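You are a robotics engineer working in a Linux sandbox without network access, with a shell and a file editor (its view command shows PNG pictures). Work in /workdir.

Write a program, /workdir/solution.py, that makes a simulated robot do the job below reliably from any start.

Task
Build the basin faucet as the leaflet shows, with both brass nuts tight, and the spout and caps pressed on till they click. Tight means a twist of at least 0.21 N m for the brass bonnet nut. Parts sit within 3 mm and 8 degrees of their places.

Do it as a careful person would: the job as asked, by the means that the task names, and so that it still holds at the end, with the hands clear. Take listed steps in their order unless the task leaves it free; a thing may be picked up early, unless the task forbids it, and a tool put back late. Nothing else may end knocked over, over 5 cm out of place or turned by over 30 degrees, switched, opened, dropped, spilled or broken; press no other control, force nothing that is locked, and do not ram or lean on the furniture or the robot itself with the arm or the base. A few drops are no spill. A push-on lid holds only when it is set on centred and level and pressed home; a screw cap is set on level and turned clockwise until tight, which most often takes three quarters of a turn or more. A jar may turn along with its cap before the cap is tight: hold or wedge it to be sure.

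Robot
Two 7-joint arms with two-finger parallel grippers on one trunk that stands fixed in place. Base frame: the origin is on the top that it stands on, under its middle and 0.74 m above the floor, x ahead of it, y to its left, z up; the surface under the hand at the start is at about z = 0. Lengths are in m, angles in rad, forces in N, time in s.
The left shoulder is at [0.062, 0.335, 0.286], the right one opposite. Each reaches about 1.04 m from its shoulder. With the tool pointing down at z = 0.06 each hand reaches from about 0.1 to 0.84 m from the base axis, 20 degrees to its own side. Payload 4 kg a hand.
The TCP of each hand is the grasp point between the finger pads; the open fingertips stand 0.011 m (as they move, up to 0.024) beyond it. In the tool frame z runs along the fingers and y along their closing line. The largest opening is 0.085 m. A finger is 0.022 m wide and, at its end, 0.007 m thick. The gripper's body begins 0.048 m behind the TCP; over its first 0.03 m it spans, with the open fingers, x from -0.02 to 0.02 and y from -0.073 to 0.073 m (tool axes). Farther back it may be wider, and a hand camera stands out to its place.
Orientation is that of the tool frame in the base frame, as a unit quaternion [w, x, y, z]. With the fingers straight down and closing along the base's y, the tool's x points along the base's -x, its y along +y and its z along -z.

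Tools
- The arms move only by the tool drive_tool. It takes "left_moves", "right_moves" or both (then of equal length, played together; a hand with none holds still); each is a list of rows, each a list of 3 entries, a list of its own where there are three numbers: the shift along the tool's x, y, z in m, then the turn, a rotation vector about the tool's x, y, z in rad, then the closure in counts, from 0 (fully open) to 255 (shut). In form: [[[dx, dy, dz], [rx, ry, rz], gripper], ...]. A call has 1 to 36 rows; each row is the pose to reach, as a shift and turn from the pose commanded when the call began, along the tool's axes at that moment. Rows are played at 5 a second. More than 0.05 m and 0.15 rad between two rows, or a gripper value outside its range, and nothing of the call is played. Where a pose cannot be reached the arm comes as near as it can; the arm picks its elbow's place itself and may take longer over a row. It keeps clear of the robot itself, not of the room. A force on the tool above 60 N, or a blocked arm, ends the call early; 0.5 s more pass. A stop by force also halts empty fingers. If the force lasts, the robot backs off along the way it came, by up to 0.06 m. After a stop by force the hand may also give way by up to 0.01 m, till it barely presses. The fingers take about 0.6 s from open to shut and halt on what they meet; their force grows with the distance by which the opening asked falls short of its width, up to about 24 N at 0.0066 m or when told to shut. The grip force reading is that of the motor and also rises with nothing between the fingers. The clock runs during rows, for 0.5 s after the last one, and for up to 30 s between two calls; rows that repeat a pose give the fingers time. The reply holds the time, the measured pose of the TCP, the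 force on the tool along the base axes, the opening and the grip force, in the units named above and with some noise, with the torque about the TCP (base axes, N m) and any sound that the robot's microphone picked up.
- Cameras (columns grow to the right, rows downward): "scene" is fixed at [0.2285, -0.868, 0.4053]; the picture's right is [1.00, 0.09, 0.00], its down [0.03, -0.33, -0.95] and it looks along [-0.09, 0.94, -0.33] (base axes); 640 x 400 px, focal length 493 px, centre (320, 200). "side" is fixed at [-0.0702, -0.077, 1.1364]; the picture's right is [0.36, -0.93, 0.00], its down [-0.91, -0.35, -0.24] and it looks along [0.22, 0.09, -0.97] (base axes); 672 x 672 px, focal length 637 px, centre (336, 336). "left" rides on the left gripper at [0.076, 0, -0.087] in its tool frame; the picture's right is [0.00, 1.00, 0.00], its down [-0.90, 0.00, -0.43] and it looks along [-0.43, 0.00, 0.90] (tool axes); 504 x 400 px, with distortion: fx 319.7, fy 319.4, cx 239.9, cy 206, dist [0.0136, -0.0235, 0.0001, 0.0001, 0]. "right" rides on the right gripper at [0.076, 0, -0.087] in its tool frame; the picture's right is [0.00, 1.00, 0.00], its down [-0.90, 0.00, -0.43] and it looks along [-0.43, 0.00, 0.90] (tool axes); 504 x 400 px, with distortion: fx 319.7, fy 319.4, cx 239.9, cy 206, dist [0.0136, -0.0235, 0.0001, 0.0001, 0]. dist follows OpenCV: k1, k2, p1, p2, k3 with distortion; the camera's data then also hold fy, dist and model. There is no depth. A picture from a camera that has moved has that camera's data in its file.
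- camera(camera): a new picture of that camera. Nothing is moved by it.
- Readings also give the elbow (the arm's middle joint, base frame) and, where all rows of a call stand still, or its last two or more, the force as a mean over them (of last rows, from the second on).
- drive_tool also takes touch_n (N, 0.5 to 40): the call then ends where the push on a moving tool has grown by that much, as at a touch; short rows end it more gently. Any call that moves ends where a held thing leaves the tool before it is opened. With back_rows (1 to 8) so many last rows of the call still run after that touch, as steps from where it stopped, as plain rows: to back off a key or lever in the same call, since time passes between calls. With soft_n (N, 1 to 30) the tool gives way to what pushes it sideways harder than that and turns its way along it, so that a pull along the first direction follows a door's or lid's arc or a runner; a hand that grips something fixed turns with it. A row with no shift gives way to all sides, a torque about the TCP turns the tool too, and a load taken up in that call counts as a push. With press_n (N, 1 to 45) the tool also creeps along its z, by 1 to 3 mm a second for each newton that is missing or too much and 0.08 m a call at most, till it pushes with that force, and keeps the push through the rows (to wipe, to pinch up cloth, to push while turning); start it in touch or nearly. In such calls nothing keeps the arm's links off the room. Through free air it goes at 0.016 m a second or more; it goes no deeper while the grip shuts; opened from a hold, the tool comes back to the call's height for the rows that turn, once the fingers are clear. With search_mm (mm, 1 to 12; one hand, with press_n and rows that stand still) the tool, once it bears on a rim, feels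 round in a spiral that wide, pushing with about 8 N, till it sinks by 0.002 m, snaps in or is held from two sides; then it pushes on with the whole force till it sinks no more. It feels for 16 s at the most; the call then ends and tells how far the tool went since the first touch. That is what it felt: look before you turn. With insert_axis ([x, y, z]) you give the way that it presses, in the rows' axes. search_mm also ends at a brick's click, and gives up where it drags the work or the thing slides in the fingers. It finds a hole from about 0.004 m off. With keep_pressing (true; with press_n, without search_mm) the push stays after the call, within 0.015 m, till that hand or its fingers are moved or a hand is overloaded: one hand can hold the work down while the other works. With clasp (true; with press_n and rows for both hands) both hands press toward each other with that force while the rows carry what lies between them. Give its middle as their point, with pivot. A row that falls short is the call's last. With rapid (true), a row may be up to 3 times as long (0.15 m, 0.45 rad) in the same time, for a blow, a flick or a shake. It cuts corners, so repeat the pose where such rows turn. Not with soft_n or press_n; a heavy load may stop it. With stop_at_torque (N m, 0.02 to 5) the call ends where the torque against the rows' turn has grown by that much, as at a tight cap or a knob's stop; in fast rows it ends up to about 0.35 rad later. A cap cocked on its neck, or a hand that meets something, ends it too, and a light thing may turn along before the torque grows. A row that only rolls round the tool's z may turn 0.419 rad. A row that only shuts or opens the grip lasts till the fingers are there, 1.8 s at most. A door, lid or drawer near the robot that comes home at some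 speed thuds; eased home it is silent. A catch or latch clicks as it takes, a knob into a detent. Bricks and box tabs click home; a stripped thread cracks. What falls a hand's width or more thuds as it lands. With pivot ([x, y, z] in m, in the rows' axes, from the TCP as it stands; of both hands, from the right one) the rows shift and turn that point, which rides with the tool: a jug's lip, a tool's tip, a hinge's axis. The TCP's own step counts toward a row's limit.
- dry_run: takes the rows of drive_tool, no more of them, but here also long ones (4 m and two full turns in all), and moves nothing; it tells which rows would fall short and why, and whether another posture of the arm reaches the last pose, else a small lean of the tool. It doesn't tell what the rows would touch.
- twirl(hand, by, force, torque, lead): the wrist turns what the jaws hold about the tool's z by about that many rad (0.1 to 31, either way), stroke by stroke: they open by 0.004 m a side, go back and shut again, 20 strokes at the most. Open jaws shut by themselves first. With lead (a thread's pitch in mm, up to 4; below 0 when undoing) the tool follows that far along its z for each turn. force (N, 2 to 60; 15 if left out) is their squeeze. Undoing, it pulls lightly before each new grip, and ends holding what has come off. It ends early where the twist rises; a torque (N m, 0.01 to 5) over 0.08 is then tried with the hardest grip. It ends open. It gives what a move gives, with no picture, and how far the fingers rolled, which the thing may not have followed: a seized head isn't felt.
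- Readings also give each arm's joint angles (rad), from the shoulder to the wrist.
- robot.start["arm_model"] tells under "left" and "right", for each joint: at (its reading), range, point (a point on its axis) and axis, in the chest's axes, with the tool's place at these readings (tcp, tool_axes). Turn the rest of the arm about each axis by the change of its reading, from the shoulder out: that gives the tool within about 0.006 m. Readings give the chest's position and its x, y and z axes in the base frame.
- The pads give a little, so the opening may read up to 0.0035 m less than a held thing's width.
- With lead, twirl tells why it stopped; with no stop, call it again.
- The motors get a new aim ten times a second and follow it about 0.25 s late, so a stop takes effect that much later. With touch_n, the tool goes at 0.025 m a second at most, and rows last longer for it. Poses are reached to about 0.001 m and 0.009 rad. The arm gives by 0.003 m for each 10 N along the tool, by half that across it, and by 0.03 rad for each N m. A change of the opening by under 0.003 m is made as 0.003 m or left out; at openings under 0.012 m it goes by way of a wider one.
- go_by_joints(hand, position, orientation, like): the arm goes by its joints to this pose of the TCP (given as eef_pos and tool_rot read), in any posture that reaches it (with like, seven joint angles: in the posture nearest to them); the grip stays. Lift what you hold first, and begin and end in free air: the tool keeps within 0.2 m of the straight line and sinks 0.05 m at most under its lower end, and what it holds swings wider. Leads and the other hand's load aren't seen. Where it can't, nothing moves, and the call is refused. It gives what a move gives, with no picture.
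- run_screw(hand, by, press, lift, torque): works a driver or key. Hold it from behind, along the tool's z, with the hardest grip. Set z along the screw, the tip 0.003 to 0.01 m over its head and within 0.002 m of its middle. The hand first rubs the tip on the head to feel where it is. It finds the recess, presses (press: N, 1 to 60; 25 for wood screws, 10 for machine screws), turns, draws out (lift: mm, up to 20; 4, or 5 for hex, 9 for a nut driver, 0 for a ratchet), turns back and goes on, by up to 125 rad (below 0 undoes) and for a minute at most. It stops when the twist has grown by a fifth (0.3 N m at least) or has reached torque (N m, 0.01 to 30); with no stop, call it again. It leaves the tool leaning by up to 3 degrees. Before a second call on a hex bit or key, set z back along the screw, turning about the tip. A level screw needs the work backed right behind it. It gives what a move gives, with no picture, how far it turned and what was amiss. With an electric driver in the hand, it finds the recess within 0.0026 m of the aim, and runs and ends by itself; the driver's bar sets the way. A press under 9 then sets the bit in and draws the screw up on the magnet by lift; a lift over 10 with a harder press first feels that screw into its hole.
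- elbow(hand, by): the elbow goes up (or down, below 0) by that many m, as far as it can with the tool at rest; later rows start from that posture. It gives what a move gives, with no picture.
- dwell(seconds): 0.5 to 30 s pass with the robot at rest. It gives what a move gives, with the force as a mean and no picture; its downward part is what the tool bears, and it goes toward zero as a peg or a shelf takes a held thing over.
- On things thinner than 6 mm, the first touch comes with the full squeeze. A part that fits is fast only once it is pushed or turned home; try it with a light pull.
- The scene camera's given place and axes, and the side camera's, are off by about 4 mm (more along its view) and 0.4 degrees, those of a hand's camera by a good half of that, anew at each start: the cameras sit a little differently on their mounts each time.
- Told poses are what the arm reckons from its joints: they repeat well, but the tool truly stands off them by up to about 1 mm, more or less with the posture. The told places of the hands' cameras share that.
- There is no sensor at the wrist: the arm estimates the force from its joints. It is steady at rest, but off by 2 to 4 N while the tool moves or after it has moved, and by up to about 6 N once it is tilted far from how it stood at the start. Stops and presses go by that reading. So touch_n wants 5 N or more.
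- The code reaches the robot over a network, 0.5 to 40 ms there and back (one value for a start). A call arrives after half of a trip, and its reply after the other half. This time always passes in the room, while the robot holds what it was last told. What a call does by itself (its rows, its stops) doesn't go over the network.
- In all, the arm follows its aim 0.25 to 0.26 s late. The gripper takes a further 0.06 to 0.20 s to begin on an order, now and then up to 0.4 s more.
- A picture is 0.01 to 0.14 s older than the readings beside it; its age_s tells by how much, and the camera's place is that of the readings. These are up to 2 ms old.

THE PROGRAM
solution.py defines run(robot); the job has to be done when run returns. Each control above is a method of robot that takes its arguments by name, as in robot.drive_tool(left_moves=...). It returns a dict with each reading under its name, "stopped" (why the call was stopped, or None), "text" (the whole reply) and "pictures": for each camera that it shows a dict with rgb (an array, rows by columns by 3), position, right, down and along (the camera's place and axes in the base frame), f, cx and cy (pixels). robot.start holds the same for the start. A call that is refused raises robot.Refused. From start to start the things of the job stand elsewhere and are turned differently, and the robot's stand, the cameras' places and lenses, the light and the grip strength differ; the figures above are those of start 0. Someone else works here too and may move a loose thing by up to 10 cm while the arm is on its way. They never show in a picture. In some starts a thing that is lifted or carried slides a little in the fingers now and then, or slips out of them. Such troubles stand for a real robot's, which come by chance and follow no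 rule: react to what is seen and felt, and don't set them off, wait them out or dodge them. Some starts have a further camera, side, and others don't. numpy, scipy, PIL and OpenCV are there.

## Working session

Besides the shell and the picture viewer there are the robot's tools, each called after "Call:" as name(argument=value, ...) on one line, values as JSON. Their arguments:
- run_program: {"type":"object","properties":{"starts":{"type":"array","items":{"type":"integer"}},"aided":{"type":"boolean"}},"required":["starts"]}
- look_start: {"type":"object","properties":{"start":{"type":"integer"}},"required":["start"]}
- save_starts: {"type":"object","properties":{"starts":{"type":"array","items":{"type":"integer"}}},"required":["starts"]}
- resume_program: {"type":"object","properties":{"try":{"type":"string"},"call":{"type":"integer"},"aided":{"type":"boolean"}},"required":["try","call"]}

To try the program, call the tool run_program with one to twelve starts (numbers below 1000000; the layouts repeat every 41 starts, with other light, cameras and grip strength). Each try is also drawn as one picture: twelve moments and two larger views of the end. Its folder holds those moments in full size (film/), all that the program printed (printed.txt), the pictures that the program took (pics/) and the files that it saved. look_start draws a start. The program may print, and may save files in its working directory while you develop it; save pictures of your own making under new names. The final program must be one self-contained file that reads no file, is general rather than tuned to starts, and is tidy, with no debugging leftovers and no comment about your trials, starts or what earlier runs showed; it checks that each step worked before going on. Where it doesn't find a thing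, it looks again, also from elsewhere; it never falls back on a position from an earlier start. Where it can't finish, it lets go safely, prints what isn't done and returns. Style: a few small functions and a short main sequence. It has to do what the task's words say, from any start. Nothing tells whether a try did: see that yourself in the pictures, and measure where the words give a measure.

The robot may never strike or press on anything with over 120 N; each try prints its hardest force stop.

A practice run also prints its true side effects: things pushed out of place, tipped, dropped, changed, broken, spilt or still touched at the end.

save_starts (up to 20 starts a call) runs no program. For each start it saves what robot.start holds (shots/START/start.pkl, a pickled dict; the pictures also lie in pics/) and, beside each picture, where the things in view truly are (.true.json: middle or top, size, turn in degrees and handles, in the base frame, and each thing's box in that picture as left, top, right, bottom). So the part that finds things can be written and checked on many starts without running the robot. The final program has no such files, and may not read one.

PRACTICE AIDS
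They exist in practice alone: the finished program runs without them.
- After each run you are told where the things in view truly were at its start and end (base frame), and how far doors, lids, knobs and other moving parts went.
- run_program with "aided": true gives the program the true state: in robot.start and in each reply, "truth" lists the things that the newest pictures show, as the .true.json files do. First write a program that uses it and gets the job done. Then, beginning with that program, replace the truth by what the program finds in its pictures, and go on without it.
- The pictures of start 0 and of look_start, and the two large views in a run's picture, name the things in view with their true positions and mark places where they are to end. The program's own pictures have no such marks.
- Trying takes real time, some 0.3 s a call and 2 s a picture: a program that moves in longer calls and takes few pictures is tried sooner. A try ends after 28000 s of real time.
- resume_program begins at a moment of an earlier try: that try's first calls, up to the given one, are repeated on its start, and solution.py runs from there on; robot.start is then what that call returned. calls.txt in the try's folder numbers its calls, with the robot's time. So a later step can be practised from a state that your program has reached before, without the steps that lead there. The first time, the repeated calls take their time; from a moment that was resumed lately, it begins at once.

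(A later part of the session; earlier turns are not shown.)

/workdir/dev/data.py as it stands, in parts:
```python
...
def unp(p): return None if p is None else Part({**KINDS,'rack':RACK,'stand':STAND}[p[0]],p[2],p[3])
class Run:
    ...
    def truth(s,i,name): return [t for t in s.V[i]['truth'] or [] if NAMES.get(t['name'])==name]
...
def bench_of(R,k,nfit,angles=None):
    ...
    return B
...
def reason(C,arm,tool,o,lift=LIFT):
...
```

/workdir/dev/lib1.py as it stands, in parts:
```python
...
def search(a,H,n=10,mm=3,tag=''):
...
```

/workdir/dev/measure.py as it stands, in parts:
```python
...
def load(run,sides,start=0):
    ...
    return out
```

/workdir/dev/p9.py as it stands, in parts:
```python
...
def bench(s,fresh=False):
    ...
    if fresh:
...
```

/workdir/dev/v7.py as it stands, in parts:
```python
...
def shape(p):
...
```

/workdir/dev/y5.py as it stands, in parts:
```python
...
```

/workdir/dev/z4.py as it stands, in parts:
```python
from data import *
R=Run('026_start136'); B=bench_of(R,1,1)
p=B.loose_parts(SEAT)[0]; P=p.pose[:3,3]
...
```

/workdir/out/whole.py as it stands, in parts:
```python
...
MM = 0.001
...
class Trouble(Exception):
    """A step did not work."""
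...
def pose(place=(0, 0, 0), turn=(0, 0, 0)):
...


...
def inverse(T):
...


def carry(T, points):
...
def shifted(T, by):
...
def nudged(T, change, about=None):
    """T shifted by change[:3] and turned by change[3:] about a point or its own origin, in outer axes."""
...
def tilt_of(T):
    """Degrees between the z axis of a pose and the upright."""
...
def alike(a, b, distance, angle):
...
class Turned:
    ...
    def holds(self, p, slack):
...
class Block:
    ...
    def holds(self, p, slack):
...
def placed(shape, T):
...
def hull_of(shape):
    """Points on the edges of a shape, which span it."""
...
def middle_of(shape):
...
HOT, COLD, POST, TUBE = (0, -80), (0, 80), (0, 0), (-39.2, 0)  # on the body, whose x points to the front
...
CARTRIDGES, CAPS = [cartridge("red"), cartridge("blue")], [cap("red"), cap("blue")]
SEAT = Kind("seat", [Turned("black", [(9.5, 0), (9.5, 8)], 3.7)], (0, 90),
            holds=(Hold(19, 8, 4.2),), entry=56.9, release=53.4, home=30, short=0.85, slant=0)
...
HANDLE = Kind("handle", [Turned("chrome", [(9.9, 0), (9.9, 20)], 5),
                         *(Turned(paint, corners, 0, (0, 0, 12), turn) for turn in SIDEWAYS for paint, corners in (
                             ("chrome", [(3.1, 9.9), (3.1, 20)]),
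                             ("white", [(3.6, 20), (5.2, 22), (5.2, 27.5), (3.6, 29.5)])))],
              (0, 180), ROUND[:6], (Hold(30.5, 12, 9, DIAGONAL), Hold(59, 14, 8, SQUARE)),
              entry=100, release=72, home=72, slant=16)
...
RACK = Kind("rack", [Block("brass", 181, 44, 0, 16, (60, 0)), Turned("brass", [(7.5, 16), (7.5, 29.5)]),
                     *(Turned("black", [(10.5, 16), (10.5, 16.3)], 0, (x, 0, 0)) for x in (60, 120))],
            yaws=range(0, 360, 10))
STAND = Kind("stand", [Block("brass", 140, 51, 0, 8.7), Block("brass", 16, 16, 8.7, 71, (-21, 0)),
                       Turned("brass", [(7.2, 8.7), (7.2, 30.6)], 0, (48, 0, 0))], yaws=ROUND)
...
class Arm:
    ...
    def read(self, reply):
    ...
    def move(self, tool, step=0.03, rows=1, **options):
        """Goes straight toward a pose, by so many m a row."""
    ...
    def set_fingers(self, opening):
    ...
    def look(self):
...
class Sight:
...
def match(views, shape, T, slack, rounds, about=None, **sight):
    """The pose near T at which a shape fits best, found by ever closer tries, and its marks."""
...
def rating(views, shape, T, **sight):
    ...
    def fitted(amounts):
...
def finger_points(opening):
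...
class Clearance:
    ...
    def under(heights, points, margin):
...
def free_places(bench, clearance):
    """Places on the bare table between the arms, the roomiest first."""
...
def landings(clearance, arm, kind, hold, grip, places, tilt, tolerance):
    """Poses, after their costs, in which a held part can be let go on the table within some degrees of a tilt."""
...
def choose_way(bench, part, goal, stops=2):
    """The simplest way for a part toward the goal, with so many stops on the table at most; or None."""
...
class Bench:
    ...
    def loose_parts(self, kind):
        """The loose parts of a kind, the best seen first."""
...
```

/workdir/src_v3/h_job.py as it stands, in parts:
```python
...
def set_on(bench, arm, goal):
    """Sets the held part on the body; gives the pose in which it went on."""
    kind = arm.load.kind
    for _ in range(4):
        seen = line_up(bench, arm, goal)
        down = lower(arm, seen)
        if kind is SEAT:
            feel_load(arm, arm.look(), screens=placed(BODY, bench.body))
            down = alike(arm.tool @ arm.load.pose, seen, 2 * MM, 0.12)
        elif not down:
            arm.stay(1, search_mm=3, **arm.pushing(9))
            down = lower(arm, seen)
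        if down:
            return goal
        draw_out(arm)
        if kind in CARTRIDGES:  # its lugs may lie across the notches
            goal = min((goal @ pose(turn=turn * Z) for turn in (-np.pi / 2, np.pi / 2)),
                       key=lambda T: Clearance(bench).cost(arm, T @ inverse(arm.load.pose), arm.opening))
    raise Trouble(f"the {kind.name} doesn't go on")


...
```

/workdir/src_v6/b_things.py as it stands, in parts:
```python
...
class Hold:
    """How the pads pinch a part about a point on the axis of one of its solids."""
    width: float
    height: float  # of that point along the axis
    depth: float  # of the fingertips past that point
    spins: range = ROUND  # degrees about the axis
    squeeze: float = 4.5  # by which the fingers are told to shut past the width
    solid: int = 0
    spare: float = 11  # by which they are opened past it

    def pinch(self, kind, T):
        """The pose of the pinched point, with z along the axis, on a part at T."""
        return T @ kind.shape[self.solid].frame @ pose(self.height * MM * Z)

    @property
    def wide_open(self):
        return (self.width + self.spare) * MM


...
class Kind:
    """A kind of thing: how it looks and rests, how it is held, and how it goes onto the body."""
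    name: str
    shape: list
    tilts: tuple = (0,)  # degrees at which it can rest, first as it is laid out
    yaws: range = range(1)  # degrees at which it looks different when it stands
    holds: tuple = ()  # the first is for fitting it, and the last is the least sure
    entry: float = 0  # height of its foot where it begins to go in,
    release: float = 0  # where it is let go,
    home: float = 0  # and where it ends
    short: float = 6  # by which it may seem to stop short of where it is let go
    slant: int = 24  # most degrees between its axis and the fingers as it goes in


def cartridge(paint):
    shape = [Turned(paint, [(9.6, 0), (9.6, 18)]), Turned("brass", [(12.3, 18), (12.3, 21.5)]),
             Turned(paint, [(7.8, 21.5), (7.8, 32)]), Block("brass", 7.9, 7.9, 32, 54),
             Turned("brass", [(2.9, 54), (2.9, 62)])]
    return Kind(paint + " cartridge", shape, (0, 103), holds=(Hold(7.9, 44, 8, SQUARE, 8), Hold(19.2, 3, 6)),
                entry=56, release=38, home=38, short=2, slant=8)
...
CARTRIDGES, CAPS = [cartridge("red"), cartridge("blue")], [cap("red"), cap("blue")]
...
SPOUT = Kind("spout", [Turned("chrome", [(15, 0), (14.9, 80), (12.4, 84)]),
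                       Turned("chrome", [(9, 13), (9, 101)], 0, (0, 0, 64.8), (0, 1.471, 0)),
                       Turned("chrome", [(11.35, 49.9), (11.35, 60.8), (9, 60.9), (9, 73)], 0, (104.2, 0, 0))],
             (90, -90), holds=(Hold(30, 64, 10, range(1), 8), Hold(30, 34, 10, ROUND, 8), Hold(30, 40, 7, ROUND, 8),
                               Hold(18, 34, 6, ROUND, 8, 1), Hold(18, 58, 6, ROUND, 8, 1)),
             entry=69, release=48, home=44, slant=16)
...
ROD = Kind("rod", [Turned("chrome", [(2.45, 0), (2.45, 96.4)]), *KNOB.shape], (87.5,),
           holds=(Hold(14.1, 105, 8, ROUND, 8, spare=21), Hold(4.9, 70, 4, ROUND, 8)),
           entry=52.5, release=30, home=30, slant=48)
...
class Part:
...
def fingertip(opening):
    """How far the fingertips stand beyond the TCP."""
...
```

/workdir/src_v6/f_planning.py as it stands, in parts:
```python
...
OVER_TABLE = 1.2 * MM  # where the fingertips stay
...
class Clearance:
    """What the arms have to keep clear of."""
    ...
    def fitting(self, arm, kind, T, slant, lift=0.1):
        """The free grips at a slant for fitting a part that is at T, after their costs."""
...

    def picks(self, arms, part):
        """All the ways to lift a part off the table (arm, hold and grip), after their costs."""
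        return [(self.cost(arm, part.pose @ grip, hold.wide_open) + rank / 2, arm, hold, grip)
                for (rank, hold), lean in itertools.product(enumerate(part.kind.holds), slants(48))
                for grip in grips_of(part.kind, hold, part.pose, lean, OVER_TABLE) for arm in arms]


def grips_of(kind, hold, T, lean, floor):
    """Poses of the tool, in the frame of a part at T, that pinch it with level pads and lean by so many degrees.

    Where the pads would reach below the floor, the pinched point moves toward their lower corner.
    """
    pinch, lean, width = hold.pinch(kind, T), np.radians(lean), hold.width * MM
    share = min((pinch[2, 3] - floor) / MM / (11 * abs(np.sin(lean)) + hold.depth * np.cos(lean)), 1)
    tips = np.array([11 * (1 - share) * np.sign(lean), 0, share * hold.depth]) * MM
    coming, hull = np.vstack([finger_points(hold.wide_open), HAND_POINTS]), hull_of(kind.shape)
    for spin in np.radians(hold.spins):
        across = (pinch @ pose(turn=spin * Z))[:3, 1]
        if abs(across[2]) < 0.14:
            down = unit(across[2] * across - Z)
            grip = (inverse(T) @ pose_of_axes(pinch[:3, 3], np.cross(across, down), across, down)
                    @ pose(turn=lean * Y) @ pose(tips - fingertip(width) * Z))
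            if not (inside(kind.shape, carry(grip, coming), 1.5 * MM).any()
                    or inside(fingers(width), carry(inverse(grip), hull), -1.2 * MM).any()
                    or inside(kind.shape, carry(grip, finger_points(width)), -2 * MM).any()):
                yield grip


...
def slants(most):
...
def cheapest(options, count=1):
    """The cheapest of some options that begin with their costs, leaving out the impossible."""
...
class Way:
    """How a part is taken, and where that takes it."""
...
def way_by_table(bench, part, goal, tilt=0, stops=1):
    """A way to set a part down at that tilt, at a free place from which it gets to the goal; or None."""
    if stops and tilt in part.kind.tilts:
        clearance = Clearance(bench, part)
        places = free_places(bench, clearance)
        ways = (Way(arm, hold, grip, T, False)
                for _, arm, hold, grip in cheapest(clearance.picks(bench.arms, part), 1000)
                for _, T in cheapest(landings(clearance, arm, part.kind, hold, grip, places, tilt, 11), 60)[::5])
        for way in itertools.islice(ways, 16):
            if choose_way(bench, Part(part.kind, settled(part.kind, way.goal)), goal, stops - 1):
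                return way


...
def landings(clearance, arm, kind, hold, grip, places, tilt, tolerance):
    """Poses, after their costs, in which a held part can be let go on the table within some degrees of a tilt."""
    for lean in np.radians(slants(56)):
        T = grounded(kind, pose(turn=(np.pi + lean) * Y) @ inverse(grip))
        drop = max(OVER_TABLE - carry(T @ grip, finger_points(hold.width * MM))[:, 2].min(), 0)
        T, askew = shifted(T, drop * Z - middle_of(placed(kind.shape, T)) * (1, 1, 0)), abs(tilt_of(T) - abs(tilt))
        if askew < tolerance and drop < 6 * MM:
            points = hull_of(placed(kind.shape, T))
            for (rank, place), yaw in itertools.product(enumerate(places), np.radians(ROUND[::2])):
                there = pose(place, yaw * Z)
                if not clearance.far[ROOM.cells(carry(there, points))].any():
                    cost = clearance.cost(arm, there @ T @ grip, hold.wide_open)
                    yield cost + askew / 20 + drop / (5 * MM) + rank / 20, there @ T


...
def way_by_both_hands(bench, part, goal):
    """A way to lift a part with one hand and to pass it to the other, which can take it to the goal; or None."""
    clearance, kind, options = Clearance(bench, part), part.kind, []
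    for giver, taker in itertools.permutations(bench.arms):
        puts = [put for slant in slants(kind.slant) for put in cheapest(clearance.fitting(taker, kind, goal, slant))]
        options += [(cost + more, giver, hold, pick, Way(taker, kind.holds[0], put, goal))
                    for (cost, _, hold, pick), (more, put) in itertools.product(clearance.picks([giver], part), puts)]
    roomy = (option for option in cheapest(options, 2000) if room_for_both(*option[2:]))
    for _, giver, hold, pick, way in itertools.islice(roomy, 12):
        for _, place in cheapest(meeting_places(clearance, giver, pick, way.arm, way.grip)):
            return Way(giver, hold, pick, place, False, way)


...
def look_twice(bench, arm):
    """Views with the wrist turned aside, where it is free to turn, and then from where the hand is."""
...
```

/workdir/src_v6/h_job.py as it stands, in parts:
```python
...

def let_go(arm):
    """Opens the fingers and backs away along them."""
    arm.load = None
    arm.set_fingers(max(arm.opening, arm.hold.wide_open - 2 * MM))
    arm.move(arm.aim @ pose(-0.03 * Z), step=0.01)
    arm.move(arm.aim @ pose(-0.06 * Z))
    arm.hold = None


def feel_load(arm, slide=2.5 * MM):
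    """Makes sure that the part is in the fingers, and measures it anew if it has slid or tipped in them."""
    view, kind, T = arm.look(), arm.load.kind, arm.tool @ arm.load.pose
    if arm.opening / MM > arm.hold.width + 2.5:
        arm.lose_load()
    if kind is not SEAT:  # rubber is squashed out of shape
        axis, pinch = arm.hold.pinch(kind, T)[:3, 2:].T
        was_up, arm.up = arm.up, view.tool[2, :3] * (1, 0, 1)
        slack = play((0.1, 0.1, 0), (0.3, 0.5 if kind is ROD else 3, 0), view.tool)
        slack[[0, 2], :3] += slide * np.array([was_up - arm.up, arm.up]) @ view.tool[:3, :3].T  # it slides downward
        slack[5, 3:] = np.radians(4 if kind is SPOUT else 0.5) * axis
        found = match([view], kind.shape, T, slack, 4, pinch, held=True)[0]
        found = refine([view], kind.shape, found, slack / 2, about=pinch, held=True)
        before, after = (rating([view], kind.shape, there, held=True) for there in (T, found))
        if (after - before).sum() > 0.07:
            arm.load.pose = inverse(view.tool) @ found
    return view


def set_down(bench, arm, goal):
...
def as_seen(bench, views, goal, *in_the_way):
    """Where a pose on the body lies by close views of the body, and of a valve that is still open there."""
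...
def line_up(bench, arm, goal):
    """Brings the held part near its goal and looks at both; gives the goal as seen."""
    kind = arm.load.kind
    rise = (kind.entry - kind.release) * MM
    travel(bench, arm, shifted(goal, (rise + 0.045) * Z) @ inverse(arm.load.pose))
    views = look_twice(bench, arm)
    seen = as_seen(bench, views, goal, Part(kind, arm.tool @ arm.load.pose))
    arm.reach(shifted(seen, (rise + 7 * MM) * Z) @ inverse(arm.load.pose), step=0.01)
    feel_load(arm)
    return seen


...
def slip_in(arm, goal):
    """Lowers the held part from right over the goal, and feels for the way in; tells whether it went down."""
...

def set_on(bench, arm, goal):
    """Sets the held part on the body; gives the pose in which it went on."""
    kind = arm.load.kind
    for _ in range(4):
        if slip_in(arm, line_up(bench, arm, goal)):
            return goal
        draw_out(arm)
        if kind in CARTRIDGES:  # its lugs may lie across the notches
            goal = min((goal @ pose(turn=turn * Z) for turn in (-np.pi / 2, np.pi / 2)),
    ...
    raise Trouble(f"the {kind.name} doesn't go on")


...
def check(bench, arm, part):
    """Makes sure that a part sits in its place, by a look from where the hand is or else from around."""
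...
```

View /workdir/out/a.png

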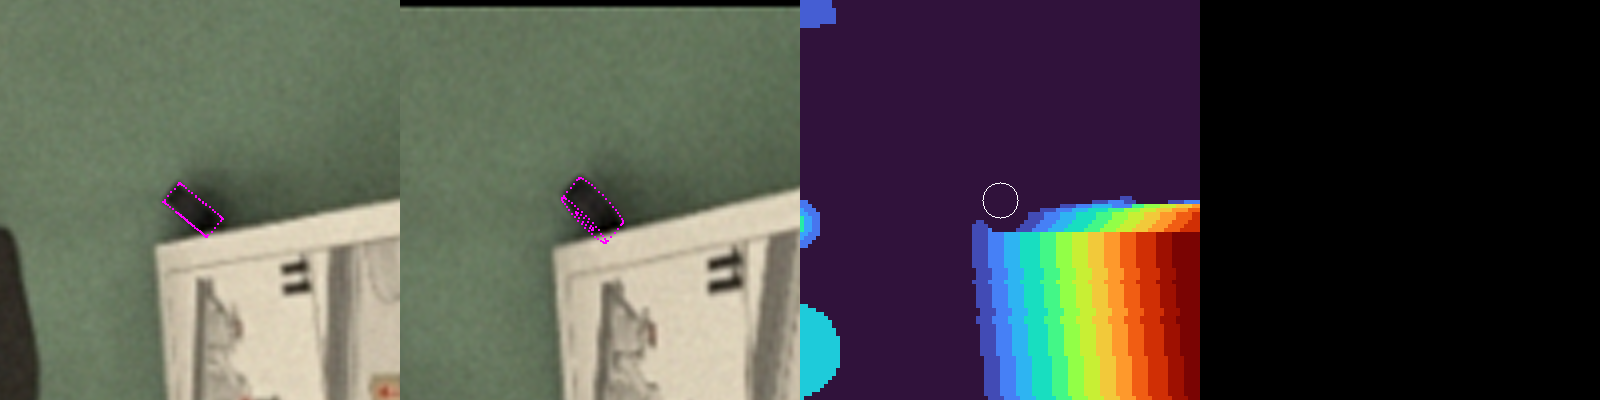

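```bash
cd /workdir/dev; cat > z6.py <<'E'
from data import *
import re
for name in sorted(os.path.basename(d) for d in glob.glob('/workdir/runs/02[2356]_start*')):
    try: R=Run(name)
    except Exception: continue
    L=open(R.dir+'/log.txt').read().split('\n')
    for i,l in enumerate(L):
        m=re.search(r"TROUBLE in (\w+) the fingers don't hold the (.*)",l)
        if m and 'TROUBLE' not in L[i-1]:
            call=int(l.split()[0]); kind=m[2]
            p=re.search(r'-> \[(.*?)\]',L[i-1]); 
            if not p: print(name,kind,m[1],'?'); continue
            P=np.array(p[1].split(),float)/1e3
            vs=[j for j,x in enumerate(R.V) if x['call']>call][:14]
            ts=[t for j in vs for t in R.truth(j,kind)]
            before={tuple(t['centre']) for j,x in enumerate(R.V) if x['call']<call for t in R.truth(j,kind)}
            new=[t for t in ts if tuple(t['centre']) not in before and t['centre'][2]<.2]
            b=carry(inverse(R.body),P)*1e3
            t=new[-1] if new else None
            print(name[:3],name[-3:],kind,m[1],'at body',b.round(),'->',t and ((carry(inverse(R.body),np.array(t['centre']))*1e3).round(),t['tilt'],'ran %.0f'%(np.linalg.norm((P-t['centre'])[:2])*1e3)))
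E
python z6.py | sed 's/  */ /g; s/array//; s/\. /,/g'
```

```text
022 113 bushing feel_load at body [-62,483,27.] -> (([ 11., 426., 5.]), 0, 'ran 93')
022 113 collar feel_load at body [-130,6,103.] -> (([-128., 3., 7.]), 0, 'ran 4')
022 113 rod feel_load at body [-77,-64,202.] -> (([-145., -82., 5.]), 87, 'ran 71')
022 113 rod feel_load at body [-133,-85,30.] -> (([-144., -81., 5.]), 87, 'ran 12')
022 113 rod feel_load at body [-135,-86,31.] -> (([-145., -85., 5.]), 87, 'ran 10')
022 113 rod feel_load at body [-135,-87,30.] -> None
022 115 seat feel_load at body [-34,299,29.] -> (([-10., 252., 4.]), 0, 'ran 53')
022 115 seat feel_load at body [ 0,80,130.] -> (([ 0., 80., 34.]), 0, 'ran 0')
022 118 nut feel_load at body [ 99,-293,138.] -> (([ 83., -274., 17.]), 90, 'ran 25')
022 118 nut feel_load at body [ 84,-270,28.] -> (([ 82., -271., 16.]), 90, 'ran 2')
022 118 nut feel_load at body [ 84,-267,28.] -> (([ 78., -277., 16.]), 90, 'ran 11')
022 118 nut feel_load at body [ 80,-274,28.] -> None
022 121 cover feel_load at body [ 111,-192,147.] -> (([ 111., -193., 21.]), 0, 'ran 1')
022 122 seat feel_load at body [ 0,80,129.] -> (([-1., 80., 34.]), 0, 'ran 1')
023 124 nut feel_load at body [-147,-135,27.] -> (([-163., -44., 9.]), 0, 'ran 93')
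023 125 seat set_down at body [-143,68,81.] -> (([-138., 84., 5.]), 0, 'ran 17')
023 125 red cartridge feel_load at body [ 121,-231,28.] -> None
023 125 red cartridge feel_load at body [ 121,-230,29.] -> None
023 125 red cartridge feel_load at body [ 121,-231,28.] -> None
023 125 handle feel_load at body [ 0,80,135.] -> (([-0., 79., 83.]), 0, 'ran 1')
023 126 red cartridge feel_load at body [ 105,-382,28.] -> (([ 104., -388., 31.]), 0, 'ran 5')
023 126 blue cartridge take at body [ 6,-237,102.] -> (([ 5., -238., 31.]), 0, 'ran 1')
023 126 cover feel_load at body [ 24,-361,40.] -> (([ 58., -292., 21.]), 0, 'ran 78')
023 126 bushing feel_load at body [ 80,100,26.] -> None
023 126 bushing feel_load at body [80,99,26.] -> None
023 127 seat feel_load at body [-171,-182,28.] -> (([-171., -258., 4.]), 0, 'ran 76')
023 128 red cartridge take at body [-308,-255,100.] -> (([-299., -342., 10.]), 103, 'ran 88')
023 128 nut line_up at body [-149,-386,84.] -> (([-235., -351., 9.]), 180, 'ran 92')
023 133 seat feel_load at body [ 111,-153,28.] -> (([ 161., -199., 4.]), 0, 'ran 68')
023 133 bushing feel_load at body [147,288,25.] -> None
023 135 cover feel_load at body [-119,-4,37.] -> (([-112., 78., 21.]), 0, 'ran 82')
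025 t17 collar set_down at body [ 24,207,140.] -> (([ 39., 216., 22.]), 90, 'ran 17')
025 t17 collar feel_load at body [ -23,-495,25.] -> None
025 t17 seat set_down at body [-160,-122,207.] -> (([ -58., -163., 9.]), 90, 'ran 110')
026 136 seat line_up at body [-29,-85,93.] -> (([-216., -125., 9.]), 90, 'ran 191')
026 138 bushing feel_load at body [ 103,-128,28.] -> (([ 92., -213., 6.]), 0, 'ran 86')
026 138 spout feel_load at body [ 225,-208,71.] -> None
026 142 nut line_up at body [ -72,-266,140.] -> (([ -94., -262., 9.]), 180, 'ran 23')
026 142 cover line_up at body [ 141,-310,99.] -> (([ 109., -297., 22.]), 95, 'ran 35')
026 142 handle take at body [ 29,514,68.] -> (([ 39., 529., 10.]), 0, 'ran 18')
026 144 cover take at body [ -71,-407,77.] -> None
026 144 cover line_up at body [-246,-213,117.] -> (([-254., -260., 21.]), 0, 'ran 48')
026 144 cover line_up at body [-109,10,161.] -> (([-180., -52., 22.]), 95, 'ran 95')
026 144 blue cap take at body [ 80,172,67.] -> (([107., 154., 7.]), 180, 'ran 32')
026 146 seat line_up at body [ -1,-80,130.] -> (([ 0., 80., 34.]), 0, 'ran 160')
026 146 red cartridge set_down at body [ 223,-192,153.] -> (([ 245., -197., 31.]), 0, 'ran 23')
```

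```bash
cd /workdir; cat > /tmp/e.py <<'E'
import sys; sys.path.insert(0,'tools'); from sub import sub
b,f,g,h='src/b_things.py','src/f_planning.py','src/g_bench.py','src/h_job.py'
sub(b,'''    spare: float = 11  # by which they are opened past it

    def pinch(self, kind, T):
        """The pose of the pinched point, with z along the axis, on a part at T."""
        return T @ kind.shape[self.solid].frame @ pose(self.height * MM * Z)
''','''    spare: float = 11  # by which they are opened past it
    aside: float = 0  # of the pads' middle from that point
    endwise: bool = False  # whether they shut along the axis

    def pinch(self, kind, T):
        """The pose of the pinched point on a part at T; the pads shut across its z."""
        return T @ kind.shape[self.solid].frame @ pose(self.height * MM * Z, self.endwise * np.pi / 2 * X)
''')
sub(b,'''    slant: int = 24  # most degrees between its axis and the fingers as it goes in
''','''    slant: int = 24  # most degrees between its axis and the fingers as it goes in

    def awkward_holds(self):
        """Holds for a tight spot: with the edges of the pads, and from end to end."""
        length = hull_of(self.shape)[:, 2].max() / MM
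        ends = [Hold(length, length / 2, 4, range(0, 360, 180), endwise=True)] * (length < 50)
        return ends + [replace(hold, aside=8, spare=6) for hold in (*self.holds, *ends)]
''')
sub(f,'''    def picks(self, arms, part):
        """All the ways to lift a part off the table (arm, hold and grip), after their costs."""
        return [(self.cost(arm, part.pose @ grip, hold.wide_open) + rank / 2, arm, hold, grip)
                for (rank, hold), lean in itertools.product(enumerate(part.kind.holds), slants(48))
                for grip in grips_of(part.kind, hold, part.pose, lean, OVER_TABLE) for arm in arms]
''','''    def picks(self, arms, part):
        """The free ways to lift a part (arm, hold and grip) after their costs, the cheapest first."""
        def free(holds):
            return cheapest(((self.cost(arm, part.pose @ grip, hold.wide_open) + rank / 2, arm, hold, grip)
                             for (rank, hold), lean in itertools.product(enumerate(holds), slants(48))
                             for grip in grips_of(part.kind, hold, part.pose, lean, floor) for arm in arms), 1000)

        floor = max(hull_of(part.solids)[:, 2].min(), 0) + OVER_TABLE
        return free(part.kind.holds) or free(part.kind.awkward_holds())
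''')
sub(f,'''    share = min((pinch[2, 3] - floor) / MM / (11 * abs(np.sin(lean)) + hold.depth * np.cos(lean)), 1)
    tips = np.array([11 * (1 - share) * np.sign(lean), 0, share * hold.depth]) * MM
''','''    room = (pinch[2, 3] - floor) / MM + min(hold.aside * np.sin(lean), 0)
    share = min(room / (11 * abs(np.sin(lean)) + hold.depth * np.cos(lean)), 1)
    tips = np.array([11 * (1 - share) * np.sign(lean) + hold.aside, 0, share * hold.depth]) * MM
''')
sub(f,"        if abs(across[2]) < 0.14:\n","        if abs(across[2]) < 0.14 and share > 0 and abs(tips[0]) < 10 * MM:\n")
sub(f,"in cheapest(clearance.picks(bench.arms, part), 1000)\n","in clearance.picks(bench.arms, part)\n")
sub(f,'''    clearance, kind, options = Clearance(bench, part), part.kind, []
    for giver, taker in itertools.permutations(bench.arms):
        puts = [put for slant in slants(kind.slant) for put in cheapest(clearance.fitting(taker, kind, goal, slant))]
        options += [(cost + more, giver, hold, pick, Way(taker, kind.holds[0], put, goal))
                    for (cost, _, hold, pick), (more, put) in itertools.product(clearance.picks([giver], part), puts)]
''','''    clearance, kind = Clearance(bench, part), part.kind
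    puts = [(cost, Way(taker, kind.holds[0], grip, goal))
            for taker, slant in itertools.product(bench.arms, slants(kind.slant))
            for cost, grip in cheapest(clearance.fitting(taker, kind, goal, slant))]
    options = [(cost + more, giver, hold, pick, way) for cost, giver, hold, pick in clearance.picks(bench.arms, part)
               for more, way in puts if way.arm is not giver]
''')
sub(f,'''        T, askew = shifted(T, drop * Z - middle_of(placed(kind.shape, T)) * (1, 1, 0)), abs(tilt_of(T) - abs(tilt))
''','''        middle = middle_of(placed(kind.shape, T))
        T = shifted(T, drop * Z - middle * (1, 1, 0))
        askew = np.degrees(np.arcsin(min(np.hypot(*T[2, :3:2]), 1))) if kind is SPOUT else abs(tilt_of(T) - tilt)
''')
sub(f,"yield cost + askew / 20 + drop / (5 * MM) + rank / 20, there @ T","yield cost + askew / 20 + (2 * drop + middle[2]) / (10 * MM) + rank / 20, there @ T")
# spout swing
sub(h,'''def feel_load(arm, slide=2.5 * MM):
    """Makes sure that the part is in the fingers, and measures it anew if it has slid or tipped in them."""
    view, kind, T = arm.look(), arm.load.kind, arm.tool @ arm.load.pose
''','''def feel_load(arm, slide=2.5 * MM, view=None):
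    """Makes sure that the part is in the fingers, and measures it anew if it has slid or tipped in them."""
    view, kind, T = view or arm.look(), arm.load.kind, arm.tool @ arm.load.pose
''')
sub(h,'''        found = match([view], kind.shape, T, slack, 4, pinch, held=True)[0]
''','''        found = swung(view, T, pinch) if kind is SPOUT else T
        found = match([view], kind.shape, found, slack, 4, pinch, held=True)[0]
''')
sub(h,'''            arm.load.pose = inverse(view.tool) @ found
''','''            arm.load.pose = inverse(view.tool) @ found
            if not alike(T, found, 1, 0.35):
                raise Trouble(f"the {kind.name} has swung round in the fingers")
''')
sub(h,'''def feel_load(''','''def swung(view, T, pinch):
    """The pose of the held spout, whose weight may have swung it from T about the pinched point."""
    def mark(turn, there):
        return rating([view], SPOUT.shape, there, held=True).sum() - 0.1 * (turn != 0)

    swings = {turn: nudged(T, np.array([0, 0, 0, *turn * view.tool[:3, 1]]), pinch)
              for turn in np.radians(range(-96, 97, 4))}
    return max(swings.items(), key=lambda swing: mark(*swing))[1]


def feel_load(''')
sub(h,'''    views = look_twice(bench, arm)
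    seen = as_seen(bench, views, goal, Part(kind''','''    views = look_twice(bench, arm)
    feel_load(arm, view=views[-1])
    seen = as_seen(bench, views, goal, Part(kind''')
# cartridge gauge
sub(h,'''def set_on(bench, arm, goal):''','''def in_notches(arm, goal):
    """Whether the held cartridge is all the way down; the loosened fingertips feel for its shoulder."""
    load, arm.load, over = arm.load, None, arm.aim
    arm.set_fingers(12.4 * MM)
    shoulder = carry(goal, load.kind.shape[2].corners[-1, 1] * Z)[2]
    arm.move(shifted(over, (shoulder - carry(over, fingertip(arm.opening) * Z)[2]) * Z), step=2 * MM, touch_n=6)
    gap = carry(arm.tool, fingertip(arm.opening) * Z)[2] - shoulder
    arm.move(over, step=3 * MM)
    arm.set_fingers((arm.hold.width - arm.hold.squeeze) * MM)
    arm.load = load
    return gap < 2.2 * MM


def set_on(bench, arm, goal):''')
sub(h,"        if slip_in(arm, line_up(bench, arm, goal)):\n","        seen = line_up(bench, arm, goal)\n        if slip_in(arm, seen) and (kind not in CARTRIDGES or in_notches(arm, seen)):\n")
sub(h,'''    let_go(arm)
    part.pose[2, 3] = (kind.home if part.fast else kind.release) * MM
    if kind is not ROD:  # the fingers feel for that
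        check(bench, arm, part)
    bench.fitted.append(part)
''','''    unsure = kind in CARTRIDGES and not arm.load  # its lugs may lie across the notches, so it is taken again
    let_go(arm)
    part.pose[2, 3] = (kind.home + 2 * unsure if part.fast else kind.release) * MM
    if kind is not ROD:  # the fingers feel for that
        check(bench, arm, part)
    (bench.loose if unsure else bench.fitted).append(part)
''')
E
python /tmp/e.py; cd dev; cat > z7.py <<'E'
from data import *
for name in sorted(os.path.basename(d) for d in glob.glob('/workdir/runs/02[36]_start*')):
    R=Run(name); out=[]
    for i,x in enumerate(R.V):
        if x['load'] and x['load'][0]=='spout' and R.truth(i,'spout') and x['stack'][-1] in('feel_load','line_up'):
            v=R.view(i); T=v.tool@x['load'][2]; hold=next(h for h in SPOUT.holds if (h.width,h.height)==x['hold']); pinch=hold.pinch(SPOUT,T)[:3,3]
            turns=np.arange(-96,97,4); m=np.array([rating([v],SPOUT.shape,nudged(T,np.array([0,0,0,*np.radians(t)*v.tool[:3,1]]),pinch),held=True).sum() for t in turns])
            near=abs(turns)<=8; out.append('%d:%.2f|%d:%.2f%s'%(turns[near][m[near].argmax()],m[near].max(),turns[~near][m[~near].argmax()],m[~near].max(),'!' if m[~near].max()>m[turns==0] else ''))
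    print(name[-3:],' '.join(out),flush=True)
E
timeout 560 python z7.py
```

```text
124 4:1.21|12:1.08 0:1.42|-12:1.09 0:1.23|16:1.13 0:1.35|12:1.25 0:1.33|-12:1.25 0:1.31|-12:1.28 4:1.24|12:1.21!
125 0:1.36|12:0.95 0:1.28|12:1.06 4:1.25|20:1.24! 4:1.25|12:1.25! 0:1.21|12:1.25! 8:1.26|12:1.24! 4:1.16|12:1.19!
126 0:1.14|-56:1.16! 8:1.13|-20:1.17! -8:1.23|-12:1.18 0:1.36|12:1.17 0:1.31|-12:1.25 0:1.31|-12:1.26 8:1.21|16:1.22!
127 4:1.21|12:1.06 0:1.37|-12:1.10 0:1.30|-12:1.22 0:1.31|-12:1.18 0:1.35|-12:1.26 0:1.33|-12:1.27 4:1.21|16:1.21!
128 0:1.41|12:0.98 4:1.34|12:1.09 0:1.26|-12:1.16 0:1.34|12:1.21 0:1.35|-12:1.21 0:1.35|16:1.24 4:1.23|16:1.21
129 0:1.35|12:0.85 0:1.34|76:1.06 8:1.28|20:1.26! -4:1.33|-12:1.19 -4:1.32|-12:1.20 -4:1.25|12:1.20 4:1.22|12:1.22!
130 0:1.18|-40:1.18! -4:1.19|-24:1.19! -8:1.27|20:1.21 0:1.33|20:1.16 0:1.31|-12:1.18 0:1.30|20:1.21 0:1.21|16:1.22!
131 4:1.14|-56:1.13! 4:1.22|12:1.16 0:1.26|-12:1.16 0:1.34|12:1.21 -8:1.30|-12:1.24 0:1.28|-12:1.29! 0:1.16|16:1.16
132 
133 -4:1.27|-16:1.20 0:1.20|12:1.13 -8:1.18|24:1.10 0:1.25|16:1.21 -4:1.24|20:1.21 0:1.23|20:1.24! 8:1.23|16:1.25!
134 0:1.16|-24:1.21! 0:1.15|-24:1.19! -4:1.29|16:1.26! 4:1.31|12:1.16 -4:1.32|-12:1.14 0:1.33|16:1.20 8:1.22|12:1.25!
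135 -4:1.13|-44:1.13! 0:1.16|-24:1.20! -8:1.22|-12:1.16 4:1.28|12:1.21 4:1.31|12:1.25! 8:1.28|12:1.25! 0:1.19|20:1.17
136 
137 0:1.12|-24:1.14! -8:1.12|-20:1.14! -8:1.27|-12:1.26! 0:1.34|12:1.20 0:1.35|-12:1.25 0:1.31|-12:1.30 8:1.20|12:1.23!
138 0:1.35|12:1.06 0:1.42|12:1.10 0:1.20|12:1.19 8:0.84|68:1.17! 4:0.89|60:1.16! 0:0.87|60:1.23!
139 -4:1.14|-12:1.15! 0:1.21|-12:1.22! 0:1.30|-12:1.27 0:1.32|-12:1.22 0:1.33|-12:1.28 -8:1.35|-12:1.31! 0:1.20|12:1.24!
140 0:1.20|-60:1.15 0:1.21|-24:1.17 0:1.25|-12:1.16 0:1.32|12:1.20 0:1.33|-12:1.19 0:1.33|-12:1.23 0:1.20|20:1.18
141 0:1.31|12:1.03 0:1.42|-12:1.14 0:1.27|-12:1.11 0:1.35|12:1.21 0:1.33|-12:1.21 0:1.33|-12:1.24 0:1.21|12:1.20
142 -8:1.18|-12:1.17! 0:1.22|-12:1.14 -8:1.26|20:1.20 4:0.84|60:1.18! 4:0.80|64:1.21! 4:0.86|60:1.29! 0:1.05|60:1.15! 4:1.20|12:1.07 0:1.18|24:1.09 0:1.25|24:1.14 0:1.28|12:1.17 0:1.31|-12:1.23 0:1.31|20:1.23 0:1.17|16:1.17
143 4:1.21|12:1.12 0:1.36|12:1.11 -8:1.21|-12:1.12 -4:1.36|-12:1.23 -4:1.37|-12:1.25 -4:1.34|-12:1.27! 0:1.19|16:1.19
144 0:1.12|12:0.86 0:1.35|76:1.00 4:1.29|20:1.20 4:1.31|12:1.23 4:1.26|16:1.18 8:1.28|12:1.22 0:1.21|16:1.19
145 0:1.12|-60:1.13! 0:1.20|-28:1.19 0:1.23|-12:1.08 0:1.33|12:1.13 0:1.34|-12:1.23 0:1.33|-12:1.26 0:1.18|12:1.19!
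146 4:1.21|12:1.04 0:1.26|-12:1.10 4:1.27|20:1.17 0:1.27|12:1.22 0:1.31|-12:1.26 0:1.30|-12:1.30! 0:1.22|12:1.18
147 0:1.09|-64:1.12! 0:1.06|-20:1.07! 4:1.26|12:1.20 -4:1.28|-12:1.24! -4:1.34|-12:1.22 -8:1.27|-16:1.28! 4:1.20|16:1.16
```

```bash
cd /workdir; cat > /tmp/e.py <<'E'
import sys; sys.path.insert(0,'tools'); from sub import sub
h='src/h_job.py'
sub(h,'''    def mark(turn, there):
        return rating([view], SPOUT.shape, there, held=True).sum() - 0.1 * (turn != 0)

    swings = {turn: nudged(T, np.array([0, 0, 0, *turn * view.tool[:3, 1]]), pinch)
              for turn in np.radians(range(-96, 97, 4))}
    return max(swings.items(), key=lambda swing: mark(*swing))[1]
''','''    swings = [nudged(T, np.array([0, 0, 0, *turn * view.tool[:3, 1]]), pinch) for turn in np.radians(range(-90, 91, 5))]
    return max([T, *swings], key=lambda there: rating([view], SPOUT.shape, there, held=True).sum() + 0.18 * (there is T))
''')
E
python /tmp/e.py; cd dev; cat > z8.py <<'E'
from data import *
R=Run('026_start136'); B=bench_of(R,1,1)
for a in B.arms: put(a,a.rest)
p=B.loose_parts(SEAT)[0]; t=time.time()
P=Clearance(B,p).picks(B.arms,p); print(len(P),[(round(c,2),a.side,h.endwise,h.aside,round(180-tilt_of(p.pose@g))) for c,a,h,g in P[:8]],time.time()-t)
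w=choose_way(B,p,B.body@pose(np.array([*COLD,SEAT.release])*MM)); print(w and (w.hold,w.goal[:3,3],tilt_of(w.goal),w.taker),time.time()-t)
# swung spout landing
R=Run('026_start142'); i=157; x=R.V[i]; B=bench_of(R,2,10); arm=R.arms[x['side']]; v=R.view(i); put(arm,v.tool); arm.opening=v.opening
arm.load=unp(x['load']); arm.hold=SPOUT.holds[0]; arm.up=-Z; B.loose=[q for q in B.loose if q.kind in(RACK,STAND,HANDLE,ROD,*CAPS)]
try: feel_load(arm,view=v)
except Trouble as e: print(e,tilt_of(v.tool@arm.load.pose))
C=Clearance(B); grip=inverse(arm.load.pose)
print([(round(c,2),round(tilt_of(T)),round(180-tilt_of(T@grip)),round(middle_of(placed(SPOUT.shape,T))[2],3)) for c,T in cheapest(landings(C,arm,SPOUT,arm.hold,grip,free_places(B,C),90,180),5)])
arm.load=unp(x['load']); grip=inverse(arm.load.pose)
print([(round(c,2),round(tilt_of(T)),round(180-tilt_of(T@grip)),round(middle_of(placed(SPOUT.shape,T))[2],3)) for c,T in cheapest(landings(C,arm,SPOUT,arm.hold,grip,free_places(B,C),90,180),5)])
E
timeout 400 python z8.py; timeout 150 python y5.py
```

```text
seat 90 (19, 'table 90') 5.0 s
red cartridge 103 (19.2, 'pass') 3.5 s
blue cartridge 103 (19.2, 'pass') 3.2 s
nut 90 (32.9, 'pass') 2.8 s
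nut 180 (32.9, 'pass') 11.8 s
cover 94 (45.6, 'pass') 3.8 s
cover 180 (45.6, 'pass') 15.1 s
bushing 90 (26, 'table 90') 8.9 s
collar 90 (44, 'pass') 1.5 s
collar 180 (44, 'pass') 8.7 s
spout 90 (30, 'pass') 1.0 s
handle 180 (30.5, 'pass') 8.8 s
red cap 90 (20.9, 'table 90') 6.2 s
red cap 180 (20.9, 'pass') 9.1 s
blue cap 90 (20.9, 'table 90') 6.0 s
blue cap 180 (20.9, 'pass') 10.3 s
rod 88 (4.9, 'pass') 2.6 sTraceback (most recent call last):
  File "/workdir/dev/z8.py", line 5, in <module>
    P=Clearance(B,p).picks(B.arms,p); print(len(P),[(round(c,2),a.side,h.endwise,h.aside,round(180-tilt_of(p.pose@g))) for c,a,h,g in P[:8]],time.time()-t)
  File "/workdir/out/whole.py", line 996, in picks
    return free(part.kind.holds) or free(part.kind.awkward_holds())
                                         ~~~~~~~~~~~~~~~~~~~~~~~^^
  File "/workdir/out/whole.py", line 262, in awkward_holds
    ends = [Hold(length, length / 2, 4, range(0, 360, 180), endwise=True)] * (length < 50)
           ~~~~~~~~~~~~~~~~~~~~~~~~~~~~~~~~~~~~~~~~~~~~~~~~~~~~~~~~~~~~~~~~^~~~~~~~~~~~~~~
TypeError: can't multiply sequence by non-int of type 'numpy.bool'
```

```bash
cd /workdir; python - <<'E'
import sys; sys.path.insert(0,'tools'); from sub import sub
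sub('src/b_things.py',"endwise=True)] * (length < 50)","endwise=True)] if length < 50 else []")
E
cd dev; timeout 400 python z8.py
```

```text
0 [] 0.2434229850769043
None 1.673003911972046
the spout has swung round in the fingers 67.57984499771744
[(np.float64(10.08), 28, 40, np.float64(0.045)), (np.float64(10.17), 28, 40, np.float64(0.045)), (np.float64(10.18), 28, 40, np.float64(0.045)), (np.float64(10.22), 28, 40, np.float64(0.045)), (np.float64(10.23), 28, 40, np.float64(0.045))]
[(np.float64(8.71), 0, 0, np.float64(0.042)), (np.float64(8.72), 0, 0, np.float64(0.042)), (np.float64(8.72), 0, 0, np.float64(0.042)), (np.float64(8.72), 0, 0, np.float64(0.042)), (np.float64(8.72), 0, 0, np.float64(0.042))]
```

```bash
cd /workdir/dev; cat > z9.py <<'E'
from data import *
R=Run('026_start136'); B=bench_of(R,1,1)
for a in B.arms: put(a,a.rest)
p=B.loose_parts(SEAT)[0]; C=Clearance(B,p)
for hold in SEAT.awkward_holds():
    for lean in sorted(slants(48)):
        o=[]
        for g in grips_of(SEAT,hold,p.pose,lean,OVER_TABLE):
            P=carry(p.pose@g,finger_points(hold.wide_open)); o.append((C.under(C.near,P,-MM),reason(C,B.arms[1],p.pose@g,0.0001) if 0 else '',np.round((p.pose@g)[:2,0],1).tolist()))
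        print(hold.endwise,hold.aside,lean,o)
E
timeout 400 python z9.py | grep -v "^False"
```

```text
True 0 -48 [(np.int64(721), '', [-0.4, -0.5]), (np.int64(12), '', [0.4, 0.5])]
True 0 -40 [(np.int64(404), '', [-0.5, -0.6]), (np.int64(13), '', [0.5, 0.6])]
True 0 -32 [(np.int64(172), '', [-0.6, -0.6]), (np.int64(13), '', [0.6, 0.6])]
True 0 -24 [(np.int64(72), '', [-0.6, -0.7]), (np.int64(17), '', [0.6, 0.7])]
True 0 -16 [(np.int64(45), '', [-0.6, -0.7]), (np.int64(20), '', [0.6, 0.7])]
True 0 -8 [(np.int64(28), '', [-0.6, -0.8]), (np.int64(22), '', [0.6, 0.8])]
True 0 0 [(np.int64(24), '', [-0.7, -0.8]), (np.int64(24), '', [0.7, 0.8])]
True 0 8 [(np.int64(22), '', [-0.6, -0.8]), (np.int64(28), '', [0.6, 0.8])]
True 0 16 [(np.int64(20), '', [-0.6, -0.7]), (np.int64(45), '', [0.6, 0.7])]
True 0 24 [(np.int64(17), '', [-0.6, -0.7]), (np.int64(72), '', [0.6, 0.7])]
True 0 32 [(np.int64(13), '', [-0.6, -0.6]), (np.int64(172), '', [0.6, 0.6])]
True 0 40 [(np.int64(13), '', [-0.5, -0.6]), (np.int64(404), '', [0.5, 0.6])]
True 0 48 [(np.int64(12), '', [-0.4, -0.5]), (np.int64(721), '', [0.4, 0.5])]
True 8 -48 [(np.int64(943), '', [-0.4, -0.5]), (np.int64(4), '', [0.4, 0.5])]
True 8 -40 [(np.int64(610), '', [-0.5, -0.6]), (np.int64(4), '', [0.5, 0.6])]
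True 8 -32 [(np.int64(359), '', [-0.6, -0.6]), (np.int64(6), '', [0.6, 0.6])]
True 8 -24 [(np.int64(172), '', [-0.6, -0.7]), (np.int64(6), '', [0.6, 0.7])]
True 8 -16 [(np.int64(140), '', [-0.6, -0.7]), (np.int64(5), '', [0.6, 0.7])]
True 8 -8 [(np.int64(109), '', [-0.6, -0.8]), (np.int64(5), '', [0.6, 0.8])]
True 8 0 [(np.int64(87), '', [-0.7, -0.8]), (np.int64(5), '', [0.7, 0.8])]
True 8 8 [(np.int64(65), '', [-0.6, -0.8]), (np.int64(5), '', [0.6, 0.8])]
True 8 16 [(np.int64(52), '', [-0.6, -0.7]), (np.int64(6), '', [0.6, 0.7])]
True 8 24 [(np.int64(38), '', [-0.6, -0.7]), (np.int64(8), '', [0.6, 0.7])]
True 8 32 [(np.int64(32), '', [-0.6, -0.6]), (np.int64(27), '', [0.6, 0.6])]
True 8 40 []
True 8 48 []
```

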